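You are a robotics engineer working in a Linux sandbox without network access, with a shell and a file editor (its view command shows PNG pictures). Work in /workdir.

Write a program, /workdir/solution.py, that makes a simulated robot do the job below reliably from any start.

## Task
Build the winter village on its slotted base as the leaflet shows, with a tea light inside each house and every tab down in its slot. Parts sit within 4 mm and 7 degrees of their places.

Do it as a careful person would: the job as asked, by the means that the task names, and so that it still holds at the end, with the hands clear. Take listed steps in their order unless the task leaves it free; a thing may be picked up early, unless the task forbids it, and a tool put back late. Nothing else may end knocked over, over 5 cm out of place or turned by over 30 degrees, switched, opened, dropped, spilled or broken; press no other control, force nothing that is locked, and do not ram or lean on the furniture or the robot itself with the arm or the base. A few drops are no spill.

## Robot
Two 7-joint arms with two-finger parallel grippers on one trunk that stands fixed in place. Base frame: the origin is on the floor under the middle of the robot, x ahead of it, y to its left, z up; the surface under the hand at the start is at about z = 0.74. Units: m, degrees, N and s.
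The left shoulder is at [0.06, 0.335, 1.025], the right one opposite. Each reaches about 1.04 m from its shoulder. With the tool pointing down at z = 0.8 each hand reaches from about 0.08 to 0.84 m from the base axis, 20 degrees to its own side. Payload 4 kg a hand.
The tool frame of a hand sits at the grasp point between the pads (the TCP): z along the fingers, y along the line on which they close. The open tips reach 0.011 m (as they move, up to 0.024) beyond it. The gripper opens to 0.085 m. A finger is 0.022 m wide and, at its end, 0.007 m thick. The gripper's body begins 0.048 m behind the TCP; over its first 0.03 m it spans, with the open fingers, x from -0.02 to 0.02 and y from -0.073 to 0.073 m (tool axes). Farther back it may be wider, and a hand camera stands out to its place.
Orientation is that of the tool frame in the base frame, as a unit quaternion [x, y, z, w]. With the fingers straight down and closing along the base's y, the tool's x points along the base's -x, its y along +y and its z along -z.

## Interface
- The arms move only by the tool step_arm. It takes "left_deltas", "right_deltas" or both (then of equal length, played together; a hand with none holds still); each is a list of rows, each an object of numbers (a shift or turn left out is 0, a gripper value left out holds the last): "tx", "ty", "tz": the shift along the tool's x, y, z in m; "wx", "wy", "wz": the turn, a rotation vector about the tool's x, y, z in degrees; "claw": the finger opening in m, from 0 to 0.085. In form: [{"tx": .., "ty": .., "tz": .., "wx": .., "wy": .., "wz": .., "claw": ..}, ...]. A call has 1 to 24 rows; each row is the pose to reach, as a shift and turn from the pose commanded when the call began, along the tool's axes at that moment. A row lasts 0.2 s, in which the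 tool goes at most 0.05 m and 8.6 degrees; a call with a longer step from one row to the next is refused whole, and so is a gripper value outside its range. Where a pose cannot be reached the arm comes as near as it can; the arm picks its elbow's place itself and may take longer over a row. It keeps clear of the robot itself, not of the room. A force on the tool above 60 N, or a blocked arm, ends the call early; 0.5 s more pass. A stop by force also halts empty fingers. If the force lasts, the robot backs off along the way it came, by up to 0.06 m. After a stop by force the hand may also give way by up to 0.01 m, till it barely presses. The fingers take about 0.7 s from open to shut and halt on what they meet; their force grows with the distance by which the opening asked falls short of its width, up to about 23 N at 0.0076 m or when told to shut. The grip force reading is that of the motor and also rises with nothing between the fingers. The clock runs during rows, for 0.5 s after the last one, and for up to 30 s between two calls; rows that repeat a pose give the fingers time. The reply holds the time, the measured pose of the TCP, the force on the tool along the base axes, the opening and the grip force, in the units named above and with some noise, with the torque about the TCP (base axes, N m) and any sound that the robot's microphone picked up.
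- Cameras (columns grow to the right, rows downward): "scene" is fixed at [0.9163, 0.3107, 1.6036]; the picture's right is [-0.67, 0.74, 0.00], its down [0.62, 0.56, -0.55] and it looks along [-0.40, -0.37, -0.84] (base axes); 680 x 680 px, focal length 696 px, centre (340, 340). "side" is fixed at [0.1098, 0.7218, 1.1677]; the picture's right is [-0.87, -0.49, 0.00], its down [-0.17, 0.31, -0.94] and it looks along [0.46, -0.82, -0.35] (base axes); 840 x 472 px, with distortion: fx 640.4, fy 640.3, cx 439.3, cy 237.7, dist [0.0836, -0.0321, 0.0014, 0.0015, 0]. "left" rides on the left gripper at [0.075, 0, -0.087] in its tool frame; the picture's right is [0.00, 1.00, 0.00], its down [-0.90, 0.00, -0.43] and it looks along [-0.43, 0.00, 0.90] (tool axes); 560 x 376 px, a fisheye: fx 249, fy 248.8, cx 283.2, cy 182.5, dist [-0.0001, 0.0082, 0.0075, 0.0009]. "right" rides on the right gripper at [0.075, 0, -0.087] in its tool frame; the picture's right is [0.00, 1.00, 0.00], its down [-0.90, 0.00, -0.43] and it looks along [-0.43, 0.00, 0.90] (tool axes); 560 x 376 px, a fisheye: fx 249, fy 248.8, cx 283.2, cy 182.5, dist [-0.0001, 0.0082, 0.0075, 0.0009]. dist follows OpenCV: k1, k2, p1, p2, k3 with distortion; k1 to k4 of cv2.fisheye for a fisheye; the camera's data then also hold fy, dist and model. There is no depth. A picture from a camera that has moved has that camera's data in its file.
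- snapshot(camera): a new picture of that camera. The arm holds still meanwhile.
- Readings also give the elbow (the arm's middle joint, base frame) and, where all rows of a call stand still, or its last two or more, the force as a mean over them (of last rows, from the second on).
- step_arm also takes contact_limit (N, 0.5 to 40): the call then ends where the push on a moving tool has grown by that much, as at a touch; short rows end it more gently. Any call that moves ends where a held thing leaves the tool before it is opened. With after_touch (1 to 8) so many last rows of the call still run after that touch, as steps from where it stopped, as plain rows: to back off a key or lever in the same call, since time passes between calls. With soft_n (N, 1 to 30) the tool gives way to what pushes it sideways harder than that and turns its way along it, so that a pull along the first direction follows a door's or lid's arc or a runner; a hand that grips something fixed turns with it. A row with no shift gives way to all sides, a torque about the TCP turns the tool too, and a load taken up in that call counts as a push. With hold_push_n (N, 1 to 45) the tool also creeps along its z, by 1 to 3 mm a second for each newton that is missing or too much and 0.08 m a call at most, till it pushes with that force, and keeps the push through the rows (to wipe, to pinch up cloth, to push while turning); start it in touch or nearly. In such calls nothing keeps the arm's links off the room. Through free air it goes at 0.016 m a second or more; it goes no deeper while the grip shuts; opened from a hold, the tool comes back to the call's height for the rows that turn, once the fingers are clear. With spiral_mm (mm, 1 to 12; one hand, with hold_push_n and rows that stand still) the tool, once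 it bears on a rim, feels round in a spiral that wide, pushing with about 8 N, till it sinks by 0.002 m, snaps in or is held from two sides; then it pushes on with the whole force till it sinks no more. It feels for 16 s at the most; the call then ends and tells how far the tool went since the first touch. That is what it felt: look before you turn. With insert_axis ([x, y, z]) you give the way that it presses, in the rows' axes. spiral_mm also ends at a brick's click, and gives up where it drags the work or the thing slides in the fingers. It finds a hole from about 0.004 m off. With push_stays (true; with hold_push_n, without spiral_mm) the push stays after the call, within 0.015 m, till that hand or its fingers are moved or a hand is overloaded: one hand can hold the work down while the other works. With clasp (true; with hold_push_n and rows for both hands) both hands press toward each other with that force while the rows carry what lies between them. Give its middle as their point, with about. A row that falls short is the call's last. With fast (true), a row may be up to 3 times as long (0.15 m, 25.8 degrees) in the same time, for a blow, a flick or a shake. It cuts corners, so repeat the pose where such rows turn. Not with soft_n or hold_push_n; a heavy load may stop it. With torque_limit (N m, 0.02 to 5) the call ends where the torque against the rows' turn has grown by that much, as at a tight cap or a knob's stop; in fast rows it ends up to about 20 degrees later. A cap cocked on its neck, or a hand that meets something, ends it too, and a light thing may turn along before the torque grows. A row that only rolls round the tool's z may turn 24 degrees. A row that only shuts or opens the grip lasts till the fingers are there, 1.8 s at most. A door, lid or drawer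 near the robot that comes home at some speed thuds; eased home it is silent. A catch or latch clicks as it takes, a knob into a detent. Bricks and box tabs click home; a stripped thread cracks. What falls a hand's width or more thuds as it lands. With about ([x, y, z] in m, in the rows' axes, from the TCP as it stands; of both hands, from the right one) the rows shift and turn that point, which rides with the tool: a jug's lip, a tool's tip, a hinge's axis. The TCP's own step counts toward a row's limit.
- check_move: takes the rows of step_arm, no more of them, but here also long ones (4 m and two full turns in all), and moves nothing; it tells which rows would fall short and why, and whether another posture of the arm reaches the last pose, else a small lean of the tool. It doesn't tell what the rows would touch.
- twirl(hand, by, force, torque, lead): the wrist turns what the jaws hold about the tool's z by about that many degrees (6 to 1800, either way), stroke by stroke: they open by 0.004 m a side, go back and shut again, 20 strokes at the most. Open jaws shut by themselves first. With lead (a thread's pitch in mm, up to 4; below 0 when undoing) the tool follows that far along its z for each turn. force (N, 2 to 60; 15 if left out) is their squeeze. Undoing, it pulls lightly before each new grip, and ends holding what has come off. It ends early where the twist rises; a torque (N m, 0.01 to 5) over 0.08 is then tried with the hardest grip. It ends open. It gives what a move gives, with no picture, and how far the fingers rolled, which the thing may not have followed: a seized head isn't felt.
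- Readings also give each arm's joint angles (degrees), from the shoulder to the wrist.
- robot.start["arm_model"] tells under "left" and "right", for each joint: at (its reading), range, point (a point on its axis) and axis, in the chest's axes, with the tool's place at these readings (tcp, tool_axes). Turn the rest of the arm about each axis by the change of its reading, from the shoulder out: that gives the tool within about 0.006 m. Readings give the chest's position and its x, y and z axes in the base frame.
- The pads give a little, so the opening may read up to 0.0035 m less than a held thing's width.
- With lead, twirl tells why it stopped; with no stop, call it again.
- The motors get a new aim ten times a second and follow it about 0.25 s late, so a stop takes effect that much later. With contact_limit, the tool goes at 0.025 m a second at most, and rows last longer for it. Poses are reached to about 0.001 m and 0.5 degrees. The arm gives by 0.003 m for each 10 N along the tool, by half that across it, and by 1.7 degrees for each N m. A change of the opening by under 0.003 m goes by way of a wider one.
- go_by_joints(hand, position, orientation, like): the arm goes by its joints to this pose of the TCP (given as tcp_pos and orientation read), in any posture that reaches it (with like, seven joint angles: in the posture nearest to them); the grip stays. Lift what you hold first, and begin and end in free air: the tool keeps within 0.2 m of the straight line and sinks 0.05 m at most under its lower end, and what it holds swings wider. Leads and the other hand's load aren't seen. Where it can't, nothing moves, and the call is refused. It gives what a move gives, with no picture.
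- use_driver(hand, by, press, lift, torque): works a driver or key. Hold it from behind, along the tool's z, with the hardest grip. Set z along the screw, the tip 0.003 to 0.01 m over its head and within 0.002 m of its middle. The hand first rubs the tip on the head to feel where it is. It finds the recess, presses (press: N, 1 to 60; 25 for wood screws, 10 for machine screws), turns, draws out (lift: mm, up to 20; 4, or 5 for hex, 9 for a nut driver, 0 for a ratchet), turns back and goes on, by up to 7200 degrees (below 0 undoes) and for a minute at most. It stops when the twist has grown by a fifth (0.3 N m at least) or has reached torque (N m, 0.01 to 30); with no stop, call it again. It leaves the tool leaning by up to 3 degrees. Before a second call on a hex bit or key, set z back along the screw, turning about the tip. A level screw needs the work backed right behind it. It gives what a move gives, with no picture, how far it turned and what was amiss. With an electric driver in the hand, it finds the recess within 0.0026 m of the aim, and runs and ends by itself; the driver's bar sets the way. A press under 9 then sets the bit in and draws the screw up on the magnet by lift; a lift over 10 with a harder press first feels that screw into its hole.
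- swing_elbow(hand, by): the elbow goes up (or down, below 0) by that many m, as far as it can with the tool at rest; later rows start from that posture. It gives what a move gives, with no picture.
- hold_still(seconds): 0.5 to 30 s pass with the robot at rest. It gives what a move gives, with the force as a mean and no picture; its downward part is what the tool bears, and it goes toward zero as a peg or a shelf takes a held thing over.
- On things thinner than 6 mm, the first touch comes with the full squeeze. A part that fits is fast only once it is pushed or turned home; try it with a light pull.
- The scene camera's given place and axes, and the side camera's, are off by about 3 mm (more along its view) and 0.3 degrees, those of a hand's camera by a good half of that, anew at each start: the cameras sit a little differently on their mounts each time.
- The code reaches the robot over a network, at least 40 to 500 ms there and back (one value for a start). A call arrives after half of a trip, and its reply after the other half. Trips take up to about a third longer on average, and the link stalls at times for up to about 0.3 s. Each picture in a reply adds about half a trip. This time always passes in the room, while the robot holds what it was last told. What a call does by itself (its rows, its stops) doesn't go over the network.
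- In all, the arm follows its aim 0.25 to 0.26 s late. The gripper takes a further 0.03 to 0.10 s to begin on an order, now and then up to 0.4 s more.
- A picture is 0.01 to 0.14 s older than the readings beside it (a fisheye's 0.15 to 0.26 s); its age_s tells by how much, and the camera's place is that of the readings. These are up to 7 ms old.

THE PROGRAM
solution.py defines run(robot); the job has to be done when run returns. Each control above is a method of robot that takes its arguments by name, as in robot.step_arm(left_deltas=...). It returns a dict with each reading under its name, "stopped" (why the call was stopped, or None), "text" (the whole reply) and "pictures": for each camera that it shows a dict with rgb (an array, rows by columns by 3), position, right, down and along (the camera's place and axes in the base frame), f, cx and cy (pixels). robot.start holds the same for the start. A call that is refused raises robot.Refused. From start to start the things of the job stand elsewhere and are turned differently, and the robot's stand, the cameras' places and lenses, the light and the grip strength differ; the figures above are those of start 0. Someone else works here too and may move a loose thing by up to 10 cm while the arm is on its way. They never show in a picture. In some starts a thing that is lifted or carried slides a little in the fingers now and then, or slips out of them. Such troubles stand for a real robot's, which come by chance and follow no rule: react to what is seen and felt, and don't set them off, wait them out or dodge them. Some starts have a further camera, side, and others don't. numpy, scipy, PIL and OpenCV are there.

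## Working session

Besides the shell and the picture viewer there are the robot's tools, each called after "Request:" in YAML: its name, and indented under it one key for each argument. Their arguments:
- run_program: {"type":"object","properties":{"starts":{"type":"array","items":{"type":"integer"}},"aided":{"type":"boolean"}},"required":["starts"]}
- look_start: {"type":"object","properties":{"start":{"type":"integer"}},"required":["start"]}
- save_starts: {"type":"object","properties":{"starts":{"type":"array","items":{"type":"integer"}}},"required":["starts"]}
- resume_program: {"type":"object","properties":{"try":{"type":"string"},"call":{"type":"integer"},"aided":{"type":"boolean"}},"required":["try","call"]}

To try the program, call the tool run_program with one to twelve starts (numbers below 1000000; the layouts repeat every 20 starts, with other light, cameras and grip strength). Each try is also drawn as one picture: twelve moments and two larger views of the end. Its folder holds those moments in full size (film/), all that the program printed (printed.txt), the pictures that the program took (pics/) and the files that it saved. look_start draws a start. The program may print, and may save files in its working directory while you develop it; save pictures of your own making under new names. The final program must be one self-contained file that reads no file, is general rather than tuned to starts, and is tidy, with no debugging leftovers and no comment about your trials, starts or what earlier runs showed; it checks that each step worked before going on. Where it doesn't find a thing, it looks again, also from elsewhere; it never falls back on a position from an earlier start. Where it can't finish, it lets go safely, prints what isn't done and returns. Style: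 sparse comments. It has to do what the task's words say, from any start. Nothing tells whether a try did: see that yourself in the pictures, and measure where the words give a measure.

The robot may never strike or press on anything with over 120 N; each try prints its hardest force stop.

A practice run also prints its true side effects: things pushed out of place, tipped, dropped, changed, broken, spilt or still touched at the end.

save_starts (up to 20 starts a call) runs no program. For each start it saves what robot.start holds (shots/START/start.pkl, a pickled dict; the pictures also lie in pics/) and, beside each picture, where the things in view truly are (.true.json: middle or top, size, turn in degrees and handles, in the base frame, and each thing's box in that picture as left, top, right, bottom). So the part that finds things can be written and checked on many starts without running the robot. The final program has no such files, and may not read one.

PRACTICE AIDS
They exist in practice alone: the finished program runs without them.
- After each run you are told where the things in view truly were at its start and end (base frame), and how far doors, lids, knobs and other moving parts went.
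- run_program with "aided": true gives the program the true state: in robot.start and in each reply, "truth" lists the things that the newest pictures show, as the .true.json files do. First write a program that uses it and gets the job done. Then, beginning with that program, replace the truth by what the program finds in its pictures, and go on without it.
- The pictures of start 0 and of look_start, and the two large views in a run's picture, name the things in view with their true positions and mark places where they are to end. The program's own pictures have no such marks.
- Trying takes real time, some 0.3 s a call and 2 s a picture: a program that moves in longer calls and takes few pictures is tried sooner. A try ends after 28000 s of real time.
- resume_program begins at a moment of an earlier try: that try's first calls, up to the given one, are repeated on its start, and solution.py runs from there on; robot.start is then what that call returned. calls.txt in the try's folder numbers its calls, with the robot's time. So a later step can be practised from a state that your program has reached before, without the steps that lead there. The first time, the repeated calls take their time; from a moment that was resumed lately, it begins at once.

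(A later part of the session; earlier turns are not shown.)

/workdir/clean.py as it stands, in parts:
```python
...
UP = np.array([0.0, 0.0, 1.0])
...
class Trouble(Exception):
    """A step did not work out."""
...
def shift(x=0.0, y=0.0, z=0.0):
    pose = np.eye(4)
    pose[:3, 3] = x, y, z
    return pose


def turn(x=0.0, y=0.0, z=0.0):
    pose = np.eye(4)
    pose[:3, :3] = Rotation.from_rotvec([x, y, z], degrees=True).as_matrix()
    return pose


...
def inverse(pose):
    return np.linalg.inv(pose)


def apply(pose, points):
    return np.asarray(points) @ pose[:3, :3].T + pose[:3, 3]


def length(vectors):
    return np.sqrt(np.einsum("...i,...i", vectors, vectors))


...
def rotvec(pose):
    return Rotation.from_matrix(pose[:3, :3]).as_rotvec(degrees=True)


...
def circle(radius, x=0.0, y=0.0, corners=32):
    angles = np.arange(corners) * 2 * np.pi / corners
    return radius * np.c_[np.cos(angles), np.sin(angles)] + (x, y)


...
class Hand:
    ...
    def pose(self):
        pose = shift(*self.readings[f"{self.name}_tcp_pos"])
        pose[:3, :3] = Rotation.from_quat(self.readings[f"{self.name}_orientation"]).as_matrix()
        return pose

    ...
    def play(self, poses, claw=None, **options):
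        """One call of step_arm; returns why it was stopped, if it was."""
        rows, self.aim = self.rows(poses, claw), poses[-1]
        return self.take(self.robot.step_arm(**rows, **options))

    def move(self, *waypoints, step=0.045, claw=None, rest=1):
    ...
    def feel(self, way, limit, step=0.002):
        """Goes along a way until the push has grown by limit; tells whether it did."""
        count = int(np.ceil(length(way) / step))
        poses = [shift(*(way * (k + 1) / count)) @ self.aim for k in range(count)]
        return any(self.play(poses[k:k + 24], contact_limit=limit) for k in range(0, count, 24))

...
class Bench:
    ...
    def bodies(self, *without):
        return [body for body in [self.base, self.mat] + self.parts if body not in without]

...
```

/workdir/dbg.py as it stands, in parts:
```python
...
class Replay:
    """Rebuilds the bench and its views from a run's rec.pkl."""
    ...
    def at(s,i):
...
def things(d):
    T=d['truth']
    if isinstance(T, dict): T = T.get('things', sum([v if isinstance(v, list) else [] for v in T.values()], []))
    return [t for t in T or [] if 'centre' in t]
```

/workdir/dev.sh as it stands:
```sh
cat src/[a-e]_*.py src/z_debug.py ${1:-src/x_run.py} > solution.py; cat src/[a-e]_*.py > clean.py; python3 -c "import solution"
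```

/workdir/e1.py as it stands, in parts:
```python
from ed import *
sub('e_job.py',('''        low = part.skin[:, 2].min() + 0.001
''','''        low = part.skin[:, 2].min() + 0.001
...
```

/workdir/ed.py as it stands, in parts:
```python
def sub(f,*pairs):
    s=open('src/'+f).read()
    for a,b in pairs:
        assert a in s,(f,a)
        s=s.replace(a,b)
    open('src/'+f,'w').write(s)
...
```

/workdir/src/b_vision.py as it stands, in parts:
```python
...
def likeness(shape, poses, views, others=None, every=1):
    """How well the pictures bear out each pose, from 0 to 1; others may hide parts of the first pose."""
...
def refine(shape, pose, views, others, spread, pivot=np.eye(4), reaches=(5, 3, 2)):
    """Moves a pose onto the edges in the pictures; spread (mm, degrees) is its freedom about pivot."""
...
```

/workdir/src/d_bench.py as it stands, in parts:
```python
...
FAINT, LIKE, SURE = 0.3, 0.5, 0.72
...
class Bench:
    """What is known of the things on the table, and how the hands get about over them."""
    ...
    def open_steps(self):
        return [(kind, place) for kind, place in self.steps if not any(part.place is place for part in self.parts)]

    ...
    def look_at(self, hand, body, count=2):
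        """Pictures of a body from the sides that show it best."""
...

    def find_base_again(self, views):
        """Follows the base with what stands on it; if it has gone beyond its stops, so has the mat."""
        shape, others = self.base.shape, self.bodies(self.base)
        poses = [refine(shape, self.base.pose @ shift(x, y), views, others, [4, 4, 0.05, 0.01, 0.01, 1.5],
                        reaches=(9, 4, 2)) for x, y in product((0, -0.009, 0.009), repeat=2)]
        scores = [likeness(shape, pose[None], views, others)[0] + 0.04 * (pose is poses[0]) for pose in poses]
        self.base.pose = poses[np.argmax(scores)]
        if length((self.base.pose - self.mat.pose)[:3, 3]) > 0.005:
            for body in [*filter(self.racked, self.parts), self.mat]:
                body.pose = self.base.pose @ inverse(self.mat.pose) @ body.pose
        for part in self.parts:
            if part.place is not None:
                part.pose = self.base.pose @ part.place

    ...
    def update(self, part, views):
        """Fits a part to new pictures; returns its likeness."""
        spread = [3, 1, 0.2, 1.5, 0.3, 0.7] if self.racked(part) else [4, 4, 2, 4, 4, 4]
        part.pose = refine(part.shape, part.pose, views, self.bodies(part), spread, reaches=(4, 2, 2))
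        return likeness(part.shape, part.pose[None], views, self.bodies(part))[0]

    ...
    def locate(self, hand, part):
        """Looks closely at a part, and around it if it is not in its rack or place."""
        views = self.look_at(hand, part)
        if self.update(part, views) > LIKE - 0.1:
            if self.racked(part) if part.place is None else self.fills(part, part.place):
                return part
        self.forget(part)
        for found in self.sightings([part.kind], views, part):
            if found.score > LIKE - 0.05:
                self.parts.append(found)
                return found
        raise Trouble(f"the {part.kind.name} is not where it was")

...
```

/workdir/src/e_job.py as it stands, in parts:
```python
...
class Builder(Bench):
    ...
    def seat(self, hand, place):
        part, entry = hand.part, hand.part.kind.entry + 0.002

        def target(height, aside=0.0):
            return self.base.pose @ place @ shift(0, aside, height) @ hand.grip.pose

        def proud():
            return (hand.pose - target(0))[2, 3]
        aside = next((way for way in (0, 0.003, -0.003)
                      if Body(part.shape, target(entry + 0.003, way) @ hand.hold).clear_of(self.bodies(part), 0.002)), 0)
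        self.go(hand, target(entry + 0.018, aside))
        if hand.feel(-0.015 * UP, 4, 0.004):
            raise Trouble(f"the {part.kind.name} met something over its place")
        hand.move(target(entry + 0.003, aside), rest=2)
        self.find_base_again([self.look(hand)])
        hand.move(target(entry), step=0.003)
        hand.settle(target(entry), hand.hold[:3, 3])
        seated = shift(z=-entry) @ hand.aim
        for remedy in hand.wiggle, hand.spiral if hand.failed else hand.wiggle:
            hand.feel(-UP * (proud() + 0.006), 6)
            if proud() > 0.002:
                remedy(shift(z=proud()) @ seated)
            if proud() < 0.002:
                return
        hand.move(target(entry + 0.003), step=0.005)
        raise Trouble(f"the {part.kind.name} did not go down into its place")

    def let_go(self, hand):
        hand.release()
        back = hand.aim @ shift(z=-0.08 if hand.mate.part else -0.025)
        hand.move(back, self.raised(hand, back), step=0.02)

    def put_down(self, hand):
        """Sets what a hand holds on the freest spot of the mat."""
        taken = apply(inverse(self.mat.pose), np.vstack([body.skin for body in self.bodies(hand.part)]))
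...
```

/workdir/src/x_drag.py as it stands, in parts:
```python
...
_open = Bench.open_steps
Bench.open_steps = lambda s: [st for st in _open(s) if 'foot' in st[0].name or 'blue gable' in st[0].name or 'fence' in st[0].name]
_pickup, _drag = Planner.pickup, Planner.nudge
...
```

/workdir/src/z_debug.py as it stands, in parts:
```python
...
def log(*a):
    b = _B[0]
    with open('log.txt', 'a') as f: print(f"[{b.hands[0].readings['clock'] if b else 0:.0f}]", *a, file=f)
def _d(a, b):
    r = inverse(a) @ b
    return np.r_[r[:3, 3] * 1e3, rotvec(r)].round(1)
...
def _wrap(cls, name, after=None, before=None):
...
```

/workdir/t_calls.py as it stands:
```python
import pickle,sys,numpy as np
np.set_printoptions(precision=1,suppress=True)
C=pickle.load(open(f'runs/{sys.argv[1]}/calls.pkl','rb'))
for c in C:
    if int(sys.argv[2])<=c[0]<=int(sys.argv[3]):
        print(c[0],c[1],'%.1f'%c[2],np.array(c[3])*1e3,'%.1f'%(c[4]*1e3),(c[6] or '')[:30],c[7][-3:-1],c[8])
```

View /workdir/v/a.png

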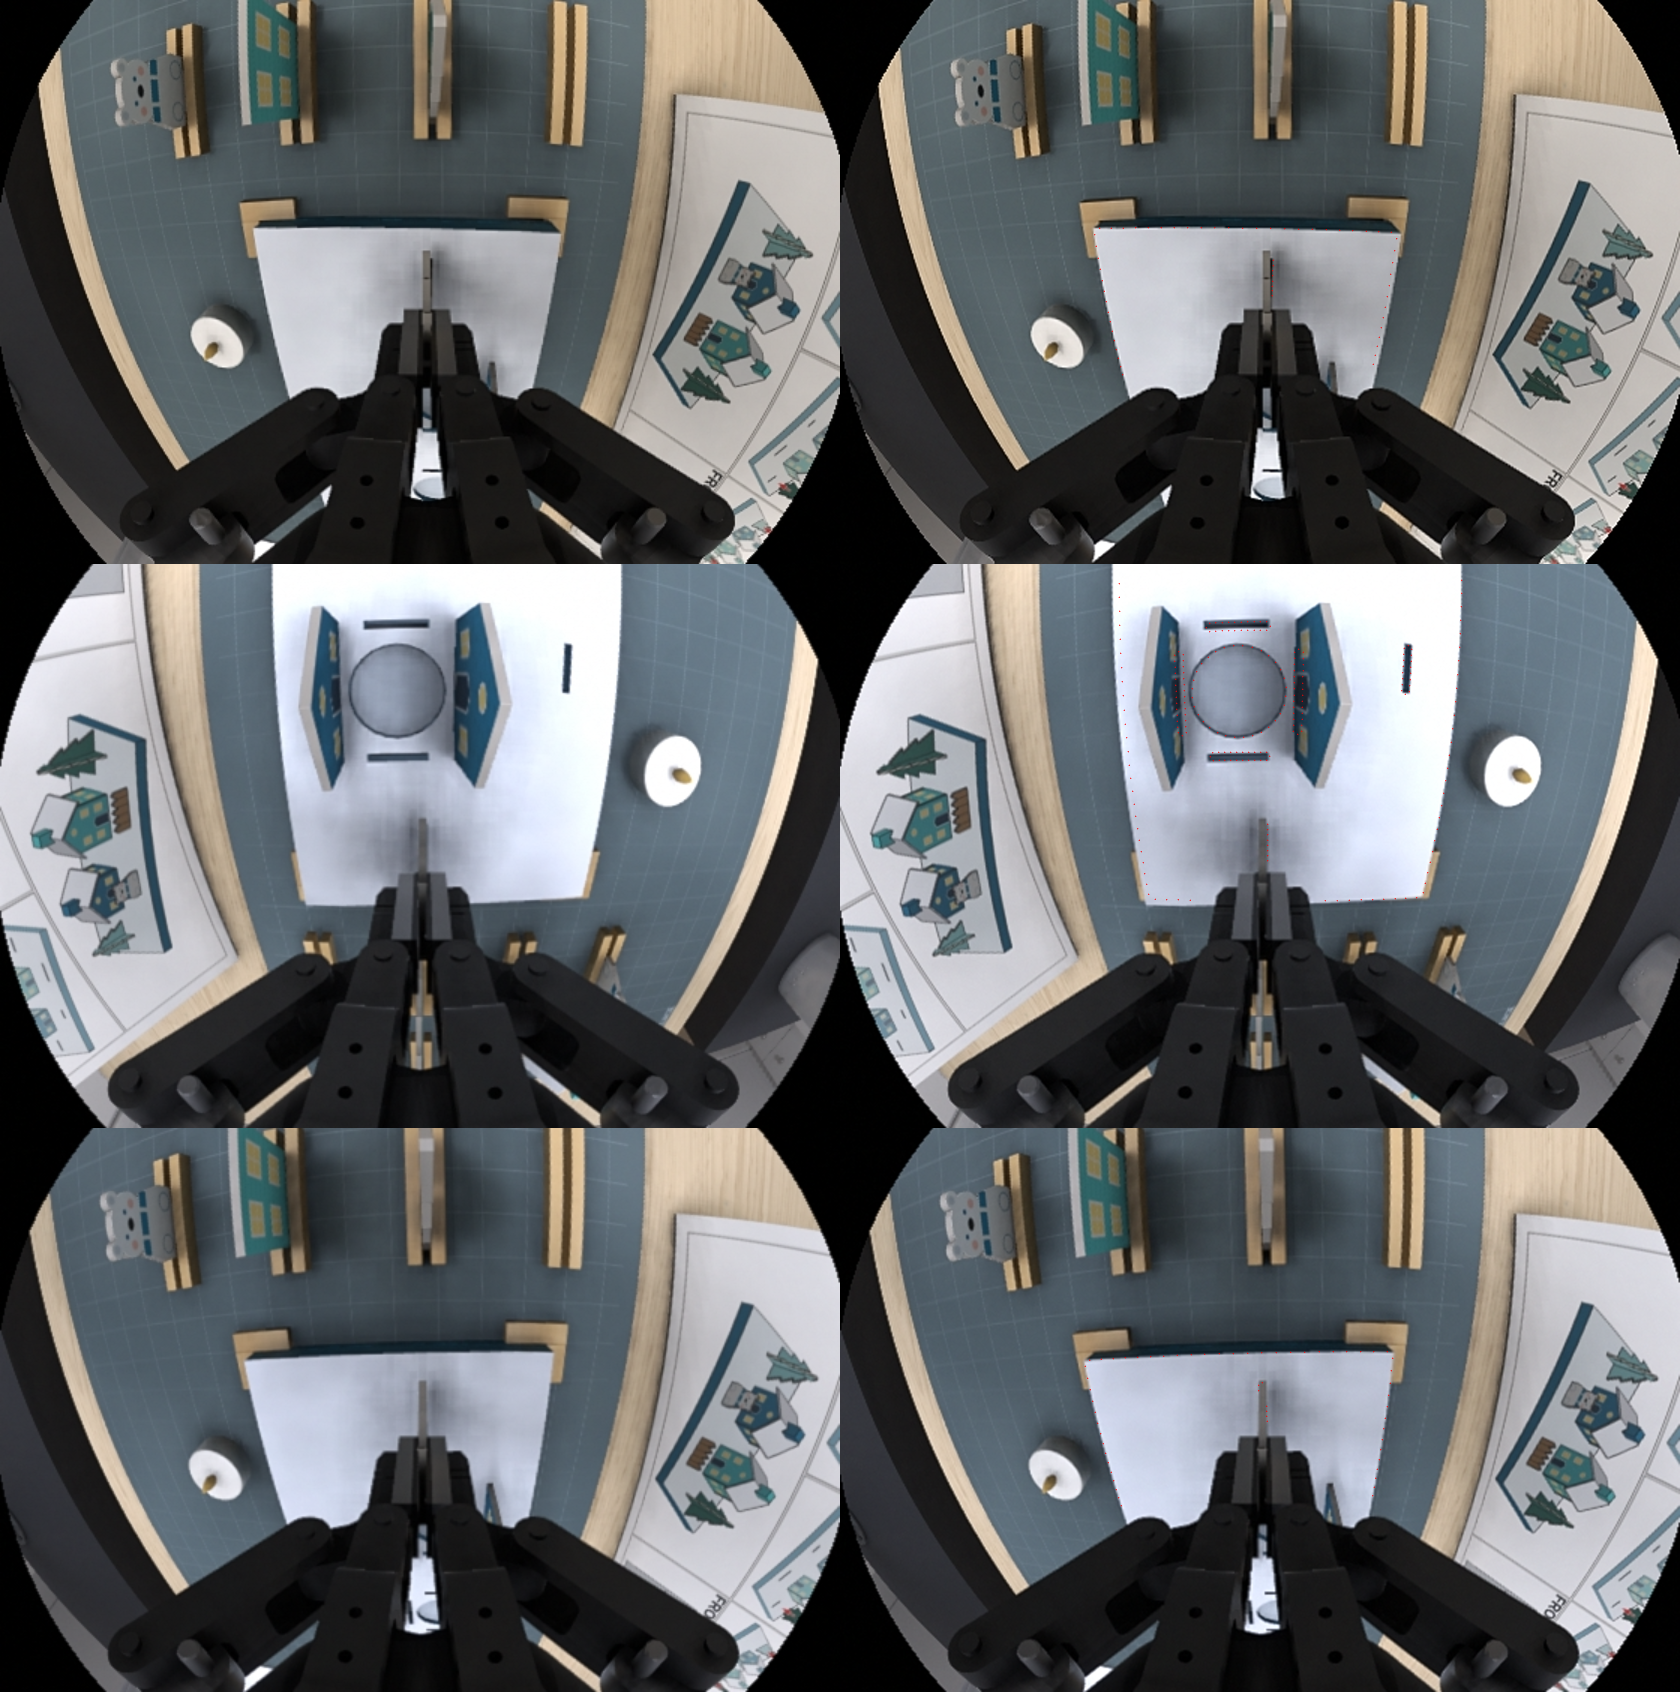

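```bash
cd /workdir && python3 t_calls.py 023_start14 340 349; cat > t_seat.py <<'E'
from dbg import *
R=Replay('023_start14')
for i,d in enumerate(R.rec):
    if 225<d['n']<735 and d['why'] in('seat','review') or d['n'] in (339,350,351):
        v=R.at(i);b=R.b;sh=b.base.shape;o=b.bodies(b.base)
        out=[]
        for sp in ([4, 4, 0.05, 0.01, 0.01, 1.5],[4,4,4,2,2,1.5]):
            p=refine(sh,b.base.pose,[v],o,sp,reaches=(9,4,2));r=inverse(b.mat.pose)@p
            out+=['%.2f'%likeness(sh,p[None],[v],o)[0],np.r_[r[:3,3]*1e3,rotvec(r)].round(1)]
        print(d['n'],d['why'][:4],*out,[(np.array(t['centre'])*1e3).round(1) for t in things(d) if 'blue gable' in t['name']].__repr__().replace('array',''))
E
python3 t_seat.py; sed -n 95,271p src/b_vision.py
```

```text
341 right 704.6 [495.3 147.8 852. ] 20.0  ['travel', 'move'] [-0.3, -0.6, 1.0]
342 right 707.2 [496.8 153.2 819.1] 20.0  ['feel', '<genexpr>'] [0.5, 0.3, -0.8]
343 right 708.8 [496.6 153.8 819.7] 3.4  ['close_on', 'grasp'] [-1.4, 1.1, 0.3]
344 right 711.2 [497.  153.6 834.1] 2.9  ['lift_out', 'move'] [-0.6, 0.5, 0.0]
346 right 717.1 [404.5  20.5 937.6] 2.9  ['travel', 'move'] [-0.5, 0.7, 0.5]
348 left 720.8 [403.7 176.6 907.3] 85.3  ['travel', 'move'] [0.7, -0.4, 0.5]
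339 look 0.91 [ 0.9  0.9  0.   0.  -0.  -0. ] 0.92 [ 0.8  1.   0.3  0.1 -0.2  0.1] [([484.,  93., 790.]), ([531.,  93., 790.])]
350 insp 0.81 [ 0.4  0.7  0.   0.  -0.  -0.5] 0.93 [ 0.2  0.4  2.9  0.  -2.4 -0.5] [([482.,  92., 793.]), ([528.,  92., 795.])]
357 seat 0.74 [-0.3 -0.7  0.   0.  -0.  -1.2] 0.83 [ 0.9  0.4  2.6  0.3 -2.2 -0.6] [([482.,  92., 793.]), ([528.,  92., 795.])]
378 seat 0.70 [-0.2 -0.3  0.   0.  -0.  -1.3] 0.80 [ 0.9  0.5  2.5 -0.  -1.5 -0.8] [([482.,  92., 793.]), ([529.,  92., 795.])]
402 seat 0.74 [ 0.4 -1.   0.   0.  -0.  -0.9] 0.83 [ 1.8 -0.1  3.   0.1 -2.4 -0.2] [([482.,  92., 793.]), ([529.,  92., 795.])]
433 revi 0.72 [ 0.5  0.6  0.   0.  -0.  -1.1] 0.88 [ 0.4  0.4  2.8  0.1 -2.5 -0.4] [([481.,  92., 793.]), ([528.,  92., 795.])]
436 revi 0.71 [ 0.3 -1.4  0.   0.  -0.  -0.4] 0.86 [ 0.5  1.1  3.9  0.3 -2.2 -0.4] [([481.,  92., 793.]), ([528.,  92., 795.])]
439 revi 0.66 [ 1.   1.6  0.  -0.  -0.   0.3] 0.92 [-0.   1.3  3.  -0.1 -2.7 -0.1] [([481.,  92., 793.]), ([528.,  92., 795.])]
442 revi 0.86 [ 0.5  2.1  0.   0.  -0.  -0. ] 0.92 [ 0.5  0.7  2.1 -0.3 -2.3 -0.1] [([481.,  92., 793.]), ([528.,  92., 795.])]
554 seat 0.71 [-0.1  1.2  0.1  0.  -0.  -0.5] 0.92 [ 0.4  0.7  3.5 -0.  -2.4 -0.4] [([481.,  92., 793.]), ([528.,  92., 795.])]
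576 seat 0.71 [-0.1  1.2  0.1  0.  -0.  -0.6] 0.90 [ 0.3  0.8  3.3  0.  -2.2 -0.4] [([481.,  93., 793.]), ([528.,  93., 795.])]
601 seat 0.69 [-1.3 -0.7  0.1  0.  -0.  -1.2] 0.82 [ 0.3  0.7  3.1  0.3 -1.3 -0.7] [([483.,  92., 794.]), ([530.,  92., 795.])]
624 seat 0.82 [-0.   0.9  0.1  0.  -0.  -0.4] 0.82 [-0.   1.   0.9 -0.2 -0.1 -0.3] [([484.,  92., 790.]), ([531.,  93., 790.])]
719 seat 0.93 [ 0.1  0.9  0.1  0.  -0.  -0. ] 0.93 [ 0.   0.9  0.1  0.1 -0.1 -0. ] [([484.,  92., 790.]), ([531.,  93., 790.])]
    def sees(self, points, bodies):
        seen = self.free[self.cell(self.project(points))] > 0
        seen[seen] = in_sight(self.eye, points[seen], bodies)
        return seen

    def unexplained(self, bodies):
        """The colours, without those that the bodies account for."""
        masks = np.zeros((DARK + 1,) + self.free.shape, np.uint8)
        for body in bodies:
            hull = cv2.convexHull(self.project(body.skin).astype(np.int32))
            for colour in set(body.shape.face_colours):
                cv2.polylines(cv2.fillConvexPoly(masks[colour], hull, 1), [hull], True, 1, 5)
        return uniform_filter(np.float32(self.colours) * (np.dstack(masks) == 0), (5, 5, 1))

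    def facing(self, poses, points, normals):
        eyes = np.einsum("nij,ni->nj", poses[:, :3, :3], self.eye - poses[:, :3, 3])
        return (eyes @ normals.T - (points * normals).sum(1)) / length(eyes)[:, None]

    def pixels(self, poses, points):
        rows = np.float32(inverse(self.pose) @ poses).transpose(1, 0, 2)[:3]
        return self.through_lens(*rows @ np.float32(lifted(points, 1)).T)

    def edge_pixels(self, poses, edges):
        """Where edge samples fall, their outward normals in the picture, and how plainly they show."""
        points, inward, own, other = edges.transpose(1, 0, 2)
        shown = np.clip(2.5 * self.facing(poses, points, own) - 0.3, 0, 1) * (self.facing(poses, points, other) < 0.12)
        pixels = self.pixels(poses, points)
        along = unit(self.pixels(poses, points + np.cross(inward, own) * MM) - pixels)
        return pixels, along[..., ::-1] * (-1, 1), shown

    def match(self, shape, pose, others, reach):
        """Finds each visible edge sample in the picture, up to reach pixels across its edge."""
        pixels, normals, plain = (a[0] for a in self.edge_pixels(pose[None], shape.edges))
        shown = plain > 0
        shown[shown] = self.sees(apply(pose, shape.edges[shown, 0]), others + [Body(shape, pose)])
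        pixels, normals, colours = pixels[shown], normals[shown], shape.edge_colours[shown]
        if not shown.any():
            return np.zeros((0, 3)), pixels, normals, np.zeros(0)
        offsets = np.arange(-reach - 2, reach + 2.1, 0.5)
        line = (pixels[:, None] + normals[:, None] * offsets[:, None]).astype(np.float32)
        profile = cv2.remap(self.tones, line, None, cv2.INTER_CUBIC) ** 2
        step = length(profile[:, 5:-3] - profile[:, 3:-5])
        own = self.colours[(*self.cell(line), colours[:, None])]
        merit = np.sqrt(step) * (0.1 + own[:, :-8]) * (1 - 0.6 * own[:, 8:])
        merit *= np.exp(-0.5 * (offsets[4:-4] / reach) ** 2) * self.free[self.cell(line[:, 4:-4])]
        peak = (step[:, 1:-1] >= step[:, :-2]) & (step[:, 1:-1] > step[:, 2:])
        merit = merit[:, 1:-1] * peak
        rows, best = np.arange(len(pixels)), merit.argmax(1)
        before, top, after = (step[rows, best + k] for k in range(3))
        offset = offsets[best + 5] + 0.25 * (before - after) / np.minimum(before - 2 * top + after, -1e-9)
        weight = np.minimum(merit[rows, best] / 0.15, 1) * (top > 0.012) * plain[shown]
        good = weight > 0.1
        return (shape.edges[shown, 0][good], (pixels + normals * offset[:, None])[good], normals[good], weight[good])


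def likeness(shape, poses, views, others=None, every=1):
    """How well the pictures bear out each pose, from 0 to 1; others may hide parts of the first pose."""
    faces, colours, edges = shape.faces[::every], shape.face_colours[::every], shape.edges[::every]
    marked = colours != shape.edge_colours[0]
    totals = np.zeros((6, len(poses)))
    for view in views:
        cells = view.cell(view.pixels(poses, faces[:, 0]))
        weight = np.clip(view.facing(poses, faces[:, 0], faces[:, 1]) * 2.5 - 0.3, 0, 1) * view.free[cells]
        pixels, normals, shown = view.edge_pixels(poses, edges)
        shown = shown * view.free[view.cell(pixels)]
        if others is not None:
            bodies = others + [Body(shape, poses[0])]
            for flags, points in ((weight[0], faces[:, 0]), (shown[0], edges[:, 0])):
                flags[flags > 0] *= view.sees(apply(poses[0], points[flags > 0]), bodies)
        slopes = view.slopes[view.cell(pixels)]
        nx, ny = normals[..., 0], normals[..., 1]
        aligned = np.maximum(slopes[..., 0] * (nx * nx - ny * ny) + slopes[..., 1] * 2 * nx * ny, 0)
        hits = view.colours[(*cells, colours)] * weight
        totals += [hits.sum(1), (aligned * shown).sum(1), weight.sum(1), shown.sum(1), hits @ marked, weight @ marked]
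    # A pose of which little shows is not borne out, however well that little fits.
    colour, outline = totals[:2] / np.hypot(totals[2:4], [[0.16 * len(faces)], [0.06 * len(edges)]])
    if marked.any():
        colour *= np.minimum(0.2 + (1.1 * totals[4] + 0.05 * marked.sum()) / (totals[5] + 0.1 * marked.sum()), 1)
    return np.sqrt(colour * (0.05 + outline))


def solve(errors, weights, start, spread):
    """Robust least squares on pixel errors, with each unknown held to zero by its spread."""
    x, spread = start.copy(), np.asarray(spread, float)
    for scale in (2.0, 1.0, 0.6, 0.6):
        error = errors(x)
        slope = np.stack([(errors(x + step) - error) / 0.01 for step in np.eye(len(x)) * 0.01], 1)
        weighted = slope.T * (weights / (1 + (error / scale) ** 2))
        x -= np.linalg.solve(weighted @ slope + np.diag(spread ** -2), weighted @ error + x / spread ** 2)
    return x


def refine(shape, pose, views, others, spread, pivot=np.eye(4), reaches=(5, 3, 2)):
    """Moves a pose onto the edges in the pictures; spread (mm, degrees) is its freedom about pivot."""
    x, before, after = np.zeros(6), pose @ pivot, inverse(pivot)
    for reach in reaches:
        found = [view.match(shape, before @ twist(x) @ after, others, reach) for view in views]

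        def errors(x):
            moved = before @ twist(x) @ after
            return np.concatenate([((view.project(apply(moved, points)) - pixels) * normals).sum(1)
                                   for view, (points, pixels, normals, _) in zip(views, found)])
        x = solve(errors, np.concatenate([f[3] for f in found]), x, spread)
    return before @ twist(x) @ after


def calibrate(base, views):
    """Finds the base's pose together with how a hand's camera sits on its mount."""
    x = np.zeros(12)
    for reach in (10, 5, 2.5, 2):
        for view in views:
            view.pose = view.given @ twist(x[6:])
        found = [view.match(base.shape, base.pose @ twist(x[:6]), [], reach) for view in views]

        def errors(x):
            pose, mount = base.pose @ twist(x[:6]), twist(x[6:])
            return np.concatenate([((view.project(apply(pose, points), view.given @ mount) - pixels) * normals).sum(1)
                                   for view, (points, pixels, normals, _) in zip(views, found)])
        x = solve(errors, np.concatenate([f[3] for f in found]), x, [9, 9, 5, 0.01, 0.01, 3, 2, 2, 2, 0.3, 0.3, 0.3])
    for view in views:
        view.pose = view.given @ twist(x[6:])
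    return base.pose @ twist(x[:6]), twist(x[6:])


def climb(shape, poses, views, pivot):
    """Keeps the likeliest poses and jiggles each towards a better likeness, round by round."""
    every = 1 + len(shape.edges) // 150
    scores = np.concatenate([likeness(shape, batch, views, every=every) for batch in np.array_split(poses, 8)])
    for keep, size in (96, 1), (64, 0.9), (48, 0.7), (32, 0.6), (24, 0.45), (16, 0.3), (12, 0.2):
        poses = poses[np.argsort(-scores)[:keep]]
        steps = RANDOM.normal(size=(24, 6)) * (5, 5, 5, 10, 10, 10) * size * np.linspace(0, 1, 24)[:, None] ** 0.3
        trials = poses[:, None] @ shift(*pivot) @ twist(steps) @ shift(*-pivot)
        scores = likeness(shape, trials.reshape(-1, 4, 4), views, every=every).reshape(len(poses), -1)
        poses, scores = trials[np.arange(len(poses)), scores.argmax(1)], scores.max(1)
    return poses[np.argsort(-scores)]


def poses_around(kind, point, pivot, views):
    """The likeliest poses of a part, turned any way, that has its pivot near a point."""
    level = [turn(z=yaw) @ turn(x=90 * (kind.form == "card")) for yaw in RANDOM.uniform(0, 360, 1500)]
    turns = Rotation.random(9000, RANDOM).as_rotvec(degrees=True)
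    poses = np.vstack([level, twist(np.c_[0 * turns, turns])])
    poses[:, :3, 3] = point + RANDOM.normal(size=(len(poses), 3)) * (0.005, 0.005, 0.007)
    poses = climb(kind.shape, poses @ shift(*-pivot), views, pivot)
    return [*poses[:6], poses[0] @ shift(*kind.middle) @ turn(x=180) @ shift(*-kind.middle)]


def fit(kind, pose, views, others):
    """A part fitted freely to the pictures, with its likeness."""
    part = Part(kind, refine(kind.shape, pose, views, others, [3, 3, 3, 5, 5, 5], shift(*kind.middle), (4, 2, 2)))
    part.score = likeness(kind.shape, part.pose[None], views, others)[0]
    return part


def ground_grid(xs, ys, z):
    return np.stack(np.broadcast_arrays(xs[:, None], ys, z), -1)


def find_base(shape, view):
    """The white base on its dark mat in a single picture, and its likeness."""
    steps, pitch = np.arange(-120, 121), 0.005
    pattern = np.pad(np.ones((29, 61), np.float32), 6)
    found = []
    for yaw in range(-90, 90, 4):
        frame = shift(0.5, 0, TABLE_TOP + (MAT_HEIGHT + BASE_HEIGHT) * MM) @ turn(z=yaw)
        grid = apply(frame, ground_grid(steps * pitch, steps * pitch, 0))
        cells = view.cell(view.project(grid))
        scores = cv2.matchTemplate(np.float32(view.rgb[cells][..., 2]), pattern, cv2.TM_CCOEFF_NORMED)
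        scores *= cv2.blur(view.free[cells].astype(np.float32), pattern.shape[::-1])[20:-20, 36:-36]
        row, column = np.unravel_index(scores.argmax(), scores.shape)
        found.append((scores.max(), placed_at(frame, grid[row + 20, column + 36])))
    pose = max(found, key=lambda f: f[0])[1]
    view.develop(np.percentile(view.rgb[view.cell(view.project(apply(pose, shape.faces[:, 0])))], 65, 0) + 1)
    poses = [refine(shape, pose @ turn(z=yaw), [view], [], [9, 9, 1, 0.01, 0.01, 3], reaches=(8, 4, 2))
             for yaw in (0, 180)]
    scores = likeness(shape, np.array(poses), [view])
    return poses[scores.argmax()], scores.max()
```

```bash
cd /workdir && cat > t_tilt.py <<'E'
from dbg import *
import sys,glob,time
rows=[]
for run in sys.argv[1:]:
  R=Replay(run)
  for i,d in enumerate(R.rec):
    if d['why']=='seat' or (d['why']=='look_at' and R.rec[i-1]['why']=='look_at' and R.rec[i-2]['why']=='seat'):
        vs=[R.at(i-1)]*1 if d['why']!='seat' else []
        vs.append(R.at(i));b=R.b;sh=b.base.shape;o=b.bodies(b.base)
        out=[]
        for sp in ([4, 4, 0.05, 0.01, 0.01, 1.5],[4,4,4,2,2,1.5]):
            p=refine(sh,b.base.pose,vs,o,sp,reaches=(9,4,2));r=inverse(b.mat.pose)@p
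            out+=[likeness(sh,p[None],vs,o)[0]]
        rise=apply(r,sh.skin)[:,2].max()*1e3
        rows.append((len(vs),out[0],out[1]-out[0],r[2,3]*1e3,rise))
        if out[1]-out[0]>.03 or r[2,3]>.0018: print(run,d['n'],np.array(rows[-1]))
rows=np.array(rows)
for n in 1,2: print(n,(rows[:,0]==n).sum(),'\n',np.percentile(rows[rows[:,0]==n,1:],[0,5,50,95,100],axis=0).T)
E
(python3 t_tilt.py 018_start70 018_start71 018_start72 018_start73 018_start74 > s0.txt &  python3 t_tilt.py 018_start75 018_start76 018_start77 018_start78 018_start79 > s1.txt; wait); cat s0.txt s1.txt | head -70
```

```text
018_start72 774 [1.   0.77 0.03 0.17 2.78]
1 92 
 [[ 0.77  0.83  0.88  0.92  0.93]
 [-0.04 -0.    0.01  0.02  0.03]
 [-0.86 -0.44  0.17  0.68  0.99]
 [-0.47 -0.21  0.53  1.36  2.78]]
2 90 
 [[ 0.82  0.85  0.9   0.92  0.93]
 [-0.01 -0.    0.    0.01  0.03]
 [-0.93 -0.73 -0.09  0.46  0.79]
 [-0.82 -0.39  0.3   1.05  1.99]]
018_start75 196 [1.   0.87 0.04 0.58 1.48]
018_start75 547 [ 1.    0.83  0.04 -0.4   0.16]
018_start77 337 [ 2.    0.79  0.07 -1.25 -0.78]
018_start77 578 [ 2.    0.78  0.08 -1.52 -1.26]
018_start77 788 [ 2.    0.84  0.04 -1.14 -0.75]
1 90 
 [[ 0.78  0.82  0.89  0.92  0.93]
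 [-0.03 -0.01  0.    0.02  0.04]
 [-1.34 -0.66  0.1   0.59  0.75]
 [-0.71 -0.13  0.44  1.52  2.36]]
2 90 
 [[ 0.78  0.85  0.89  0.92  0.93]
 [-0.01 -0.    0.01  0.02  0.08]
 [-1.52 -0.79 -0.16  0.5   0.93]
 [-1.26 -0.53  0.26  1.09  1.97]]
```

```bash
cd /workdir && mkdir -p bak6 && cp src/*.py bak6/ && cat ed.py && python3 - <<'E'
from ed import sub
sub('d_bench.py',
('''    def find_base_again(self, views):
        """Follows the base with what stands on it; if it has gone beyond its stops, so has the mat."""
        shape, others = self.base.shape, self.bodies(self.base)
        poses = [refine(shape, self.base.pose @ shift(x, y), views, others, [4, 4, 0.05, 0.01, 0.01, 1.5],
                        reaches=(9, 4, 2)) for x, y in product((0, -0.009, 0.009), repeat=2)]
        scores = [likeness(shape, pose[None], views, others)[0] + 0.04 * (pose is poses[0]) for pose in poses]
        self.base.pose = poses[np.argmax(scores)]
        if length((self.base.pose - self.mat.pose)[:3, 3]) > 0.005:
''','''    def riding(self, pose):
        """Tells whether the base, at this pose, has ridden up on one of its stops."""
        return (pose - self.mat.pose)[2, 3] > 0.0015

    def find_base_again(self, views):
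        """Follows the base with what stands on it; if it has gone beyond its stops, so has the mat."""
        shape, others = self.base.shape, self.bodies(self.base)
        level = self.mat.pose if self.riding(self.base.pose) else self.base.pose
        poses = [refine(shape, level @ shift(x, y), views, others, [4, 4, 0.02, 0.005, 0.005, 1.5], reaches=(9, 4, 2))
                 for x, y in product((0, -0.009, 0.009), repeat=2)]
        tilted = refine(shape, self.base.pose, views, others, [4, 4, 4, 2, 2, 1.5], reaches=(12, 9, 4, 2))
        poses += [tilted] if self.riding(tilted) else []
        scores = [likeness(shape, pose[None], views, others)[0] + 0.04 * (pose is poses[0]) for pose in poses]
        self.base.pose = poses[np.argmax(scores)]
        if length((self.base.pose - self.mat.pose)[:3, 3]) > 0.005 and not self.riding(self.base.pose):
'''),
('''        views = self.look_at(hand, part)
        if self.update(part, views) > LIKE - 0.1:
''','''        views = self.look_at(hand, part)
        if part.place is not None:
            self.find_base_again(views)
        if self.update(part, views) > LIKE - 0.1:
'''))
sub('e_job.py',
('''            if proud() < 0.002:
                return
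        hand.move(target(entry + 0.003), step=0.005)
        raise Trouble(f"the {part.kind.name} did not go down into its place")
''','''            if proud() < 0.002:
                return self.level_base(hand, place)
        hand.move(target(entry + 0.003), step=0.005)
        raise Trouble(f"the {part.kind.name} did not go down into its place")

    def level_base(self, hand, place):
        """If the base has ridden up on a stop, draws it back between them by the part just seated."""
        if self.riding(self.base.pose) and place[2, 3] < 0:
            home = shift(*((self.mat.pose - self.base.pose) @ place)[:2, 3], 0.001) @ hand.pose
            hand.play([shift(*way) @ home for way in [*circle(0.0018, corners=16), (0, 0)]], contact_limit=12)
            hand.feel(-0.012 * UP, 6)
'''))
E
cat > src/x_ride.py <<'E'
_DROP = 0; _SEED = 3
_open = Bench.open_steps
def _steps(s):
    st = _open(s); k = _T.setdefault('v', _T['rng'].integers(2))
    order = [['short fir foot', 'fence', 'tall fir foot', 'bear', 'short fir crown', 'blue side wall'], ['tall fir foot', 'short fir foot', 'bear', 'fence', 'teal side wall']][k]
    return [x for n in order for x in st if x[0].name == n]
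Bench.open_steps = _steps
_confirm, _let_go = Builder.confirm, Builder.let_go
def _lg(s, h):
    if h.part and h.part.pose[2, 3] < s.base.pose[2, 3] - .005 and not _T.pop('skip', 0) and not s.riding(s.base.pose) and len(s.open_steps()) > 1:
        p = h.part.pose[:3, 3]; sg = np.sign(p[0] - s.base.pose[0, 3]); a = h.pose
        t = lambda ang, x, z, tw=0: shift(*p + (x * sg, 0, z)) @ turn(y=-sg * ang) @ turn(z=tw) @ shift(*-p) @ a
        h.move(t(5, 0, .003), t(10, 0, .007), t(10, .003, .007), t(2.5, .003, .003), step=.003, angle=2, rest=2); _T['skip'] = 1
        log('RIDE made', s.robot.n)
    return _let_go(s, h)
Builder.let_go = _lg
_wrap(Bench, 'find_base_again', lambda s, r, p, v: log('  base', len(v), _d(s.mat.pose, s.base.pose)))
_wrap(Builder, 'level_base', lambda s, r, p, *a: s.riding(s.base.pose) and log('LEVELLED'))
ROUNDS = 2
E
sh dev.sh src/x_ride.py
```

```text
def sub(f,*pairs):
    s=open('src/'+f).read()
    for a,b in pairs:
        assert a in s,(f,a)
        s=s.replace(a,b)
    open('src/'+f,'w').write(s)
def between(f,a,b,new):
    s=open('src/'+f).read();i=s.index(a);j=s.index(b,i+1) if b else len(s)
    open('src/'+f,'w').write(s[:i]+new+s[j:])
```

Request:
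run_program:
  starts: [14,3,7,12]
  aided: true

```text
start 14: the program ran to its end; ended at 178 s after 76 calls; force stops 0; side effects: vl tall lower is still touched; picture: runs/024_start14/film.png
truly, at the start (base frame, m): blue gable wall middle [0.561, 0.26, 0.783], turned -90.0 degrees; blue side wall middle [0.501, -0.28, 0.772], turned -90.0 degrees; blue gable wall middle [0.442, -0.18, 0.783], turned -90.0 degrees; blue side wall middle [0.561, 0.36, 0.772], turned -90.0 degrees; blue chimney roof middle [0.292, -0.217, 0.771], turned -97.0 degrees; battery tea light middle [0.395, -0.274, 0.764], turned -137.0 degrees; teal gable wall middle [0.502, -0.18, 0.794], turned -90.0 degrees; teal side wall middle [0.441, 0.26, 0.781], turned -90.0 degrees; teal gable wall middle [0.562, -0.28, 0.794], turned -90.0 degrees; teal side wall middle [0.441, 0.36, 0.781], turned -90.0 degrees; teal chimney roof middle [0.376, 0.359, 0.774], turned 161.0 degrees; battery tea light middle [0.376, 0.122, 0.764], turned 155.0 degrees; tall fir foot middle [0.562, -0.18, 0.788], turned -90.0 degrees; tall fir crown middle [0.5, 0.26, 0.792], turned -90.0 degrees; short fir foot middle [0.501, 0.36, 0.778], turned -90.0 degrees; short fir crown middle [0.44, -0.28, 0.78], turned -90.0 degrees
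truly, at the end (base frame, m): blue gable wall middle [0.561, 0.26, 0.783], turned -90.0 degrees; blue side wall middle [0.501, -0.28, 0.772], turned -90.0 degrees; blue gable wall middle [0.442, -0.18, 0.783], turned -90.0 degrees; blue side wall middle [0.561, 0.36, 0.772], turned -90.0 degrees; blue chimney roof middle [0.292, -0.217, 0.771], turned -97.0 degrees; battery tea light middle [0.395, -0.274, 0.764], turned -137.0 degrees; teal gable wall middle [0.502, -0.18, 0.794], turned -90.0 degrees; teal side wall middle [0.441, 0.26, 0.781], turned -90.0 degrees; teal gable wall middle [0.562, -0.28, 0.794], turned -90.0 degrees; teal side wall middle [0.441, 0.36, 0.781], turned -90.0 degrees; teal chimney roof middle [0.376, 0.359, 0.774], turned 161.0 degrees; battery tea light middle [0.376, 0.122, 0.764], turned 155.0 degrees; tall fir foot middle [0.505, -0.08, 0.795], turned -90.0 degrees; tall fir crown middle [0.5, 0.26, 0.792], turned -90.0 degrees; short fir foot middle [0.501, 0.36, 0.778], turned -90.0 degrees; short fir crown middle [0.44, -0.28, 0.78], turned -90.0 degrees

start 3: the program ran to its end; ended at 174 s after 76 calls; force stops 0; side effects: vl short lower is still touched; picture: runs/024_start3/film.png
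truly, at the start (base frame, m): blue gable wall middle [0.511, 0.31, 0.783], turned -90.0 degrees; blue side wall middle [0.451, -0.23, 0.772], turned -90.0 degrees; blue gable wall middle [0.391, -0.13, 0.783], turned -90.0 degrees; blue side wall middle [0.511, 0.41, 0.772], turned -90.0 degrees; blue chimney roof middle [0.239, 0.028, 0.769], turned 22.0 degrees; battery tea light middle [0.285, -0.142, 0.764], turned 11.0 degrees; teal gable wall middle [0.452, -0.13, 0.794], turned -90.0 degrees; teal side wall middle [0.391, 0.31, 0.781], turned -90.0 degrees; teal gable wall middle [0.512, -0.23, 0.794], turned -90.0 degrees; teal side wall middle [0.391, 0.41, 0.781], turned -90.0 degrees; teal chimney roof middle [0.274, 0.193, 0.774], turned 150.0 degrees; battery tea light middle [0.283, 0.305, 0.764], turned -21.0 degrees; tall fir foot middle [0.512, -0.13, 0.788], turned -90.0 degrees; tall fir crown middle [0.45, 0.31, 0.792], turned -90.0 degrees; short fir foot middle [0.451, 0.41, 0.778], turned -90.0 degrees; short fir crown middle [0.39, -0.23, 0.78], turned -90.0 degrees
truly, at the end (base frame, m): blue gable wall middle [0.511, 0.31, 0.783], turned -90.0 degrees; blue side wall middle [0.451, -0.23, 0.772], turned -90.0 degrees; blue gable wall middle [0.391, -0.13, 0.783], turned -90.0 degrees; blue side wall middle [0.511, 0.41, 0.772], turned -90.0 degrees; blue chimney roof middle [0.239, 0.028, 0.769], turned 22.0 degrees; battery tea light middle [0.285, -0.142, 0.764], turned 11.0 degrees; teal gable wall middle [0.452, -0.13, 0.794], turned -90.0 degrees; teal side wall middle [0.391, 0.31, 0.781], turned -90.0 degrees; teal gable wall middle [0.512, -0.23, 0.794], turned -90.0 degrees; teal side wall middle [0.391, 0.41, 0.781],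 turned -90.0 degrees; teal chimney roof middle [0.274, 0.193, 0.774], turned 150.0 degrees; battery tea light middle [0.283, 0.305, 0.764], turned -21.0 degrees; tall fir foot middle [0.512, -0.13, 0.788], turned -90.0 degrees; tall fir crown middle [0.45, 0.31, 0.792], turned -90.0 degrees; short fir foot middle [0.447, 0.212, 0.785], turned -90.0 degrees; short fir crown middle [0.39, -0.23, 0.78], turned -90.0 degrees

start 7: the program ran to its end; ended at 193 s after 80 calls; force stops 0; side effects: vl short lower is still touched; picture: runs/024_start7/film.png
truly, at the start (base frame, m): blue gable wall middle [0.561, 0.16, 0.783], turned -90.0 degrees; blue side wall middle [0.501, -0.38, 0.772], turned -90.0 degrees; blue gable wall middle [0.441, -0.28, 0.783], turned -90.0 degrees; blue side wall middle [0.561, 0.26, 0.772], turned -90.0 degrees; blue chimney roof middle [0.293, -0.282, 0.767], turned 8.0 degrees; battery tea light middle [0.37, -0.125, 0.764], turned -116.0 degrees; teal gable wall middle [0.502, -0.28, 0.794], turned -90.0 degrees; teal side wall middle [0.441, 0.16, 0.781], turned -90.0 degrees; teal gable wall middle [0.562, -0.38, 0.794], turned -90.0 degrees; teal side wall middle [0.441, 0.26, 0.781], turned -90.0 degrees; teal chimney roof middle [0.327, 0.053, 0.774], turned 93.0 degrees; battery tea light middle [0.307, 0.175, 0.764], turned 77.0 degrees; tall fir foot middle [0.562, -0.28, 0.788], turned -90.0 degrees; tall fir crown middle [0.5, 0.16, 0.792], turned -90.0 degrees; short fir foot middle [0.501, 0.26, 0.778], turned -90.0 degrees; short fir crown middle [0.44, -0.38, 0.78], turned -90.0 degrees
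truly, at the end (base frame, m): blue gable wall middle [0.562, 0.16, 0.783], turned -90.0 degrees; blue side wall middle [0.501, -0.38, 0.772], turned -90.0 degrees; blue gable wall middle [0.442, -0.28, 0.783], turned -90.0 degrees; blue side wall middle [0.561, 0.26, 0.772], turned -90.0 degrees; blue chimney roof middle [0.293, -0.282, 0.767], turned 8.0 degrees; battery tea light middle [0.37, -0.125, 0.764], turned -116.0 degrees; teal gable wall middle [0.502, -0.28, 0.794], turned -90.0 degrees; teal side wall middle [0.441, 0.16, 0.781], turned -90.0 degrees; teal gable wall middle [0.562, -0.38, 0.794], turned -90.0 degrees; teal side wall middle [0.441, 0.26, 0.781], turned -90.0 degrees; teal chimney roof middle [0.327, 0.053, 0.774], turned 93.0 degrees; battery tea light middle [0.307, 0.175, 0.764], turned 77.0 degrees; tall fir foot middle [0.562, -0.28, 0.788], turned -90.0 degrees; tall fir crown middle [0.5, 0.16, 0.792], turned -90.0 degrees; short fir foot middle [0.498, 0.062, 0.785], turned -90.0 degrees; short fir crown middle [0.44, -0.38, 0.78], turned -90.0 degrees

start 12: the program ran to its end; ended at 181 s after 81 calls; force stops 0; side effects: vl short lower is still touched; picture: runs/024_start12/film.png
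truly, at the start (base frame, m): blue gable wall middle [0.511, 0.26, 0.783], turned -90.0 degrees; blue side wall middle [0.451, -0.28, 0.772], turned -90.0 degrees; blue gable wall middle [0.391, -0.18, 0.783], turned -90.0 degrees; blue side wall middle [0.511, 0.36, 0.772], turned -90.0 degrees; blue chimney roof middle [0.298, -0.278, 0.771], turned 65.0 degrees; battery tea light middle [0.563, -0.091, 0.762], turned -86.0 degrees; teal gable wall middle [0.452, -0.18, 0.794], turned -90.0 degrees; teal side wall middle [0.391, 0.26, 0.781], turned -90.0 degrees; teal gable wall middle [0.512, -0.28, 0.794], turned -90.0 degrees; teal side wall middle [0.391, 0.36, 0.781], turned -90.0 degrees; teal chimney roof middle [0.311, 0.092, 0.774], turned 83.0 degrees; battery tea light middle [0.244, 0.004, 0.764], turned -172.0 degrees; tall fir foot middle [0.512, -0.18, 0.788], turned -90.0 degrees; tall fir crown middle [0.45, 0.26, 0.792], turned -90.0 degrees; short fir foot middle [0.451, 0.36, 0.778], turned -90.0 degrees; short fir crown middle [0.39, -0.28, 0.78], turned -90.0 degrees
truly, at the end (base frame, m): blue gable wall middle [0.511, 0.26, 0.783], turned -90.0 degrees; blue side wall middle [0.451, -0.28, 0.772], turned -90.0 degrees; blue gable wall middle [0.391, -0.18, 0.783], turned -90.0 degrees; blue side wall middle [0.511, 0.36, 0.772], turned -90.0 degrees; blue chimney roof middle [0.298, -0.278, 0.771], turned 65.0 degrees; battery tea light middle [0.563, -0.091, 0.762], turned -86.0 degrees; teal gable wall middle [0.452, -0.18, 0.794], turned -90.0 degrees; teal side wall middle [0.391, 0.26, 0.781], turned -90.0 degrees; teal gable wall middle [0.512, -0.28, 0.794], turned -90.0 degrees; teal side wall middle [0.391, 0.36, 0.781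], turned -90.0 degrees; teal chimney roof middle [0.311, 0.092, 0.774], turned 83.0 degrees; battery tea light middle [0.244, 0.004, 0.764], turned -171.0 degrees; tall fir foot middle [0.512, -0.18, 0.788], turned -90.0 degrees; tall fir crown middle [0.45, 0.26, 0.792], turned -90.0 degrees; short fir foot middle [0.447, 0.162, 0.786], turned -90.0 degrees; short fir crown middle [0.39, -0.28, 0.78], turned -90.0 degrees
```

```bash
cd /workdir && tail -4 runs/024_start3/log.txt | cut -c1-150; sed -i 's/step=.003, angle=2, rest=2/step=.002, rest=2/' src/x_ride.py && sh dev.sh src/x_ride.py
```

```text
    ~~~~~~^^^^^^^^^^^^^^^^^^^^^^^^^^^^^^^^^^^^^^^^^^^^^^^^^^^^^^^^^^^^^^^^^^^^^^^^^^^^^^^^^^^^^^^^^^^^^^^^^^
TypeError: Hand.move() got an unexpected keyword argument 'angle'

[174] END open ['short fir foot', 'fence', 'tall fir foot', 'bear', 'short fir crown', 'blue side wall', 'blue side wall'] {'go_by_joints': array([2. 
```

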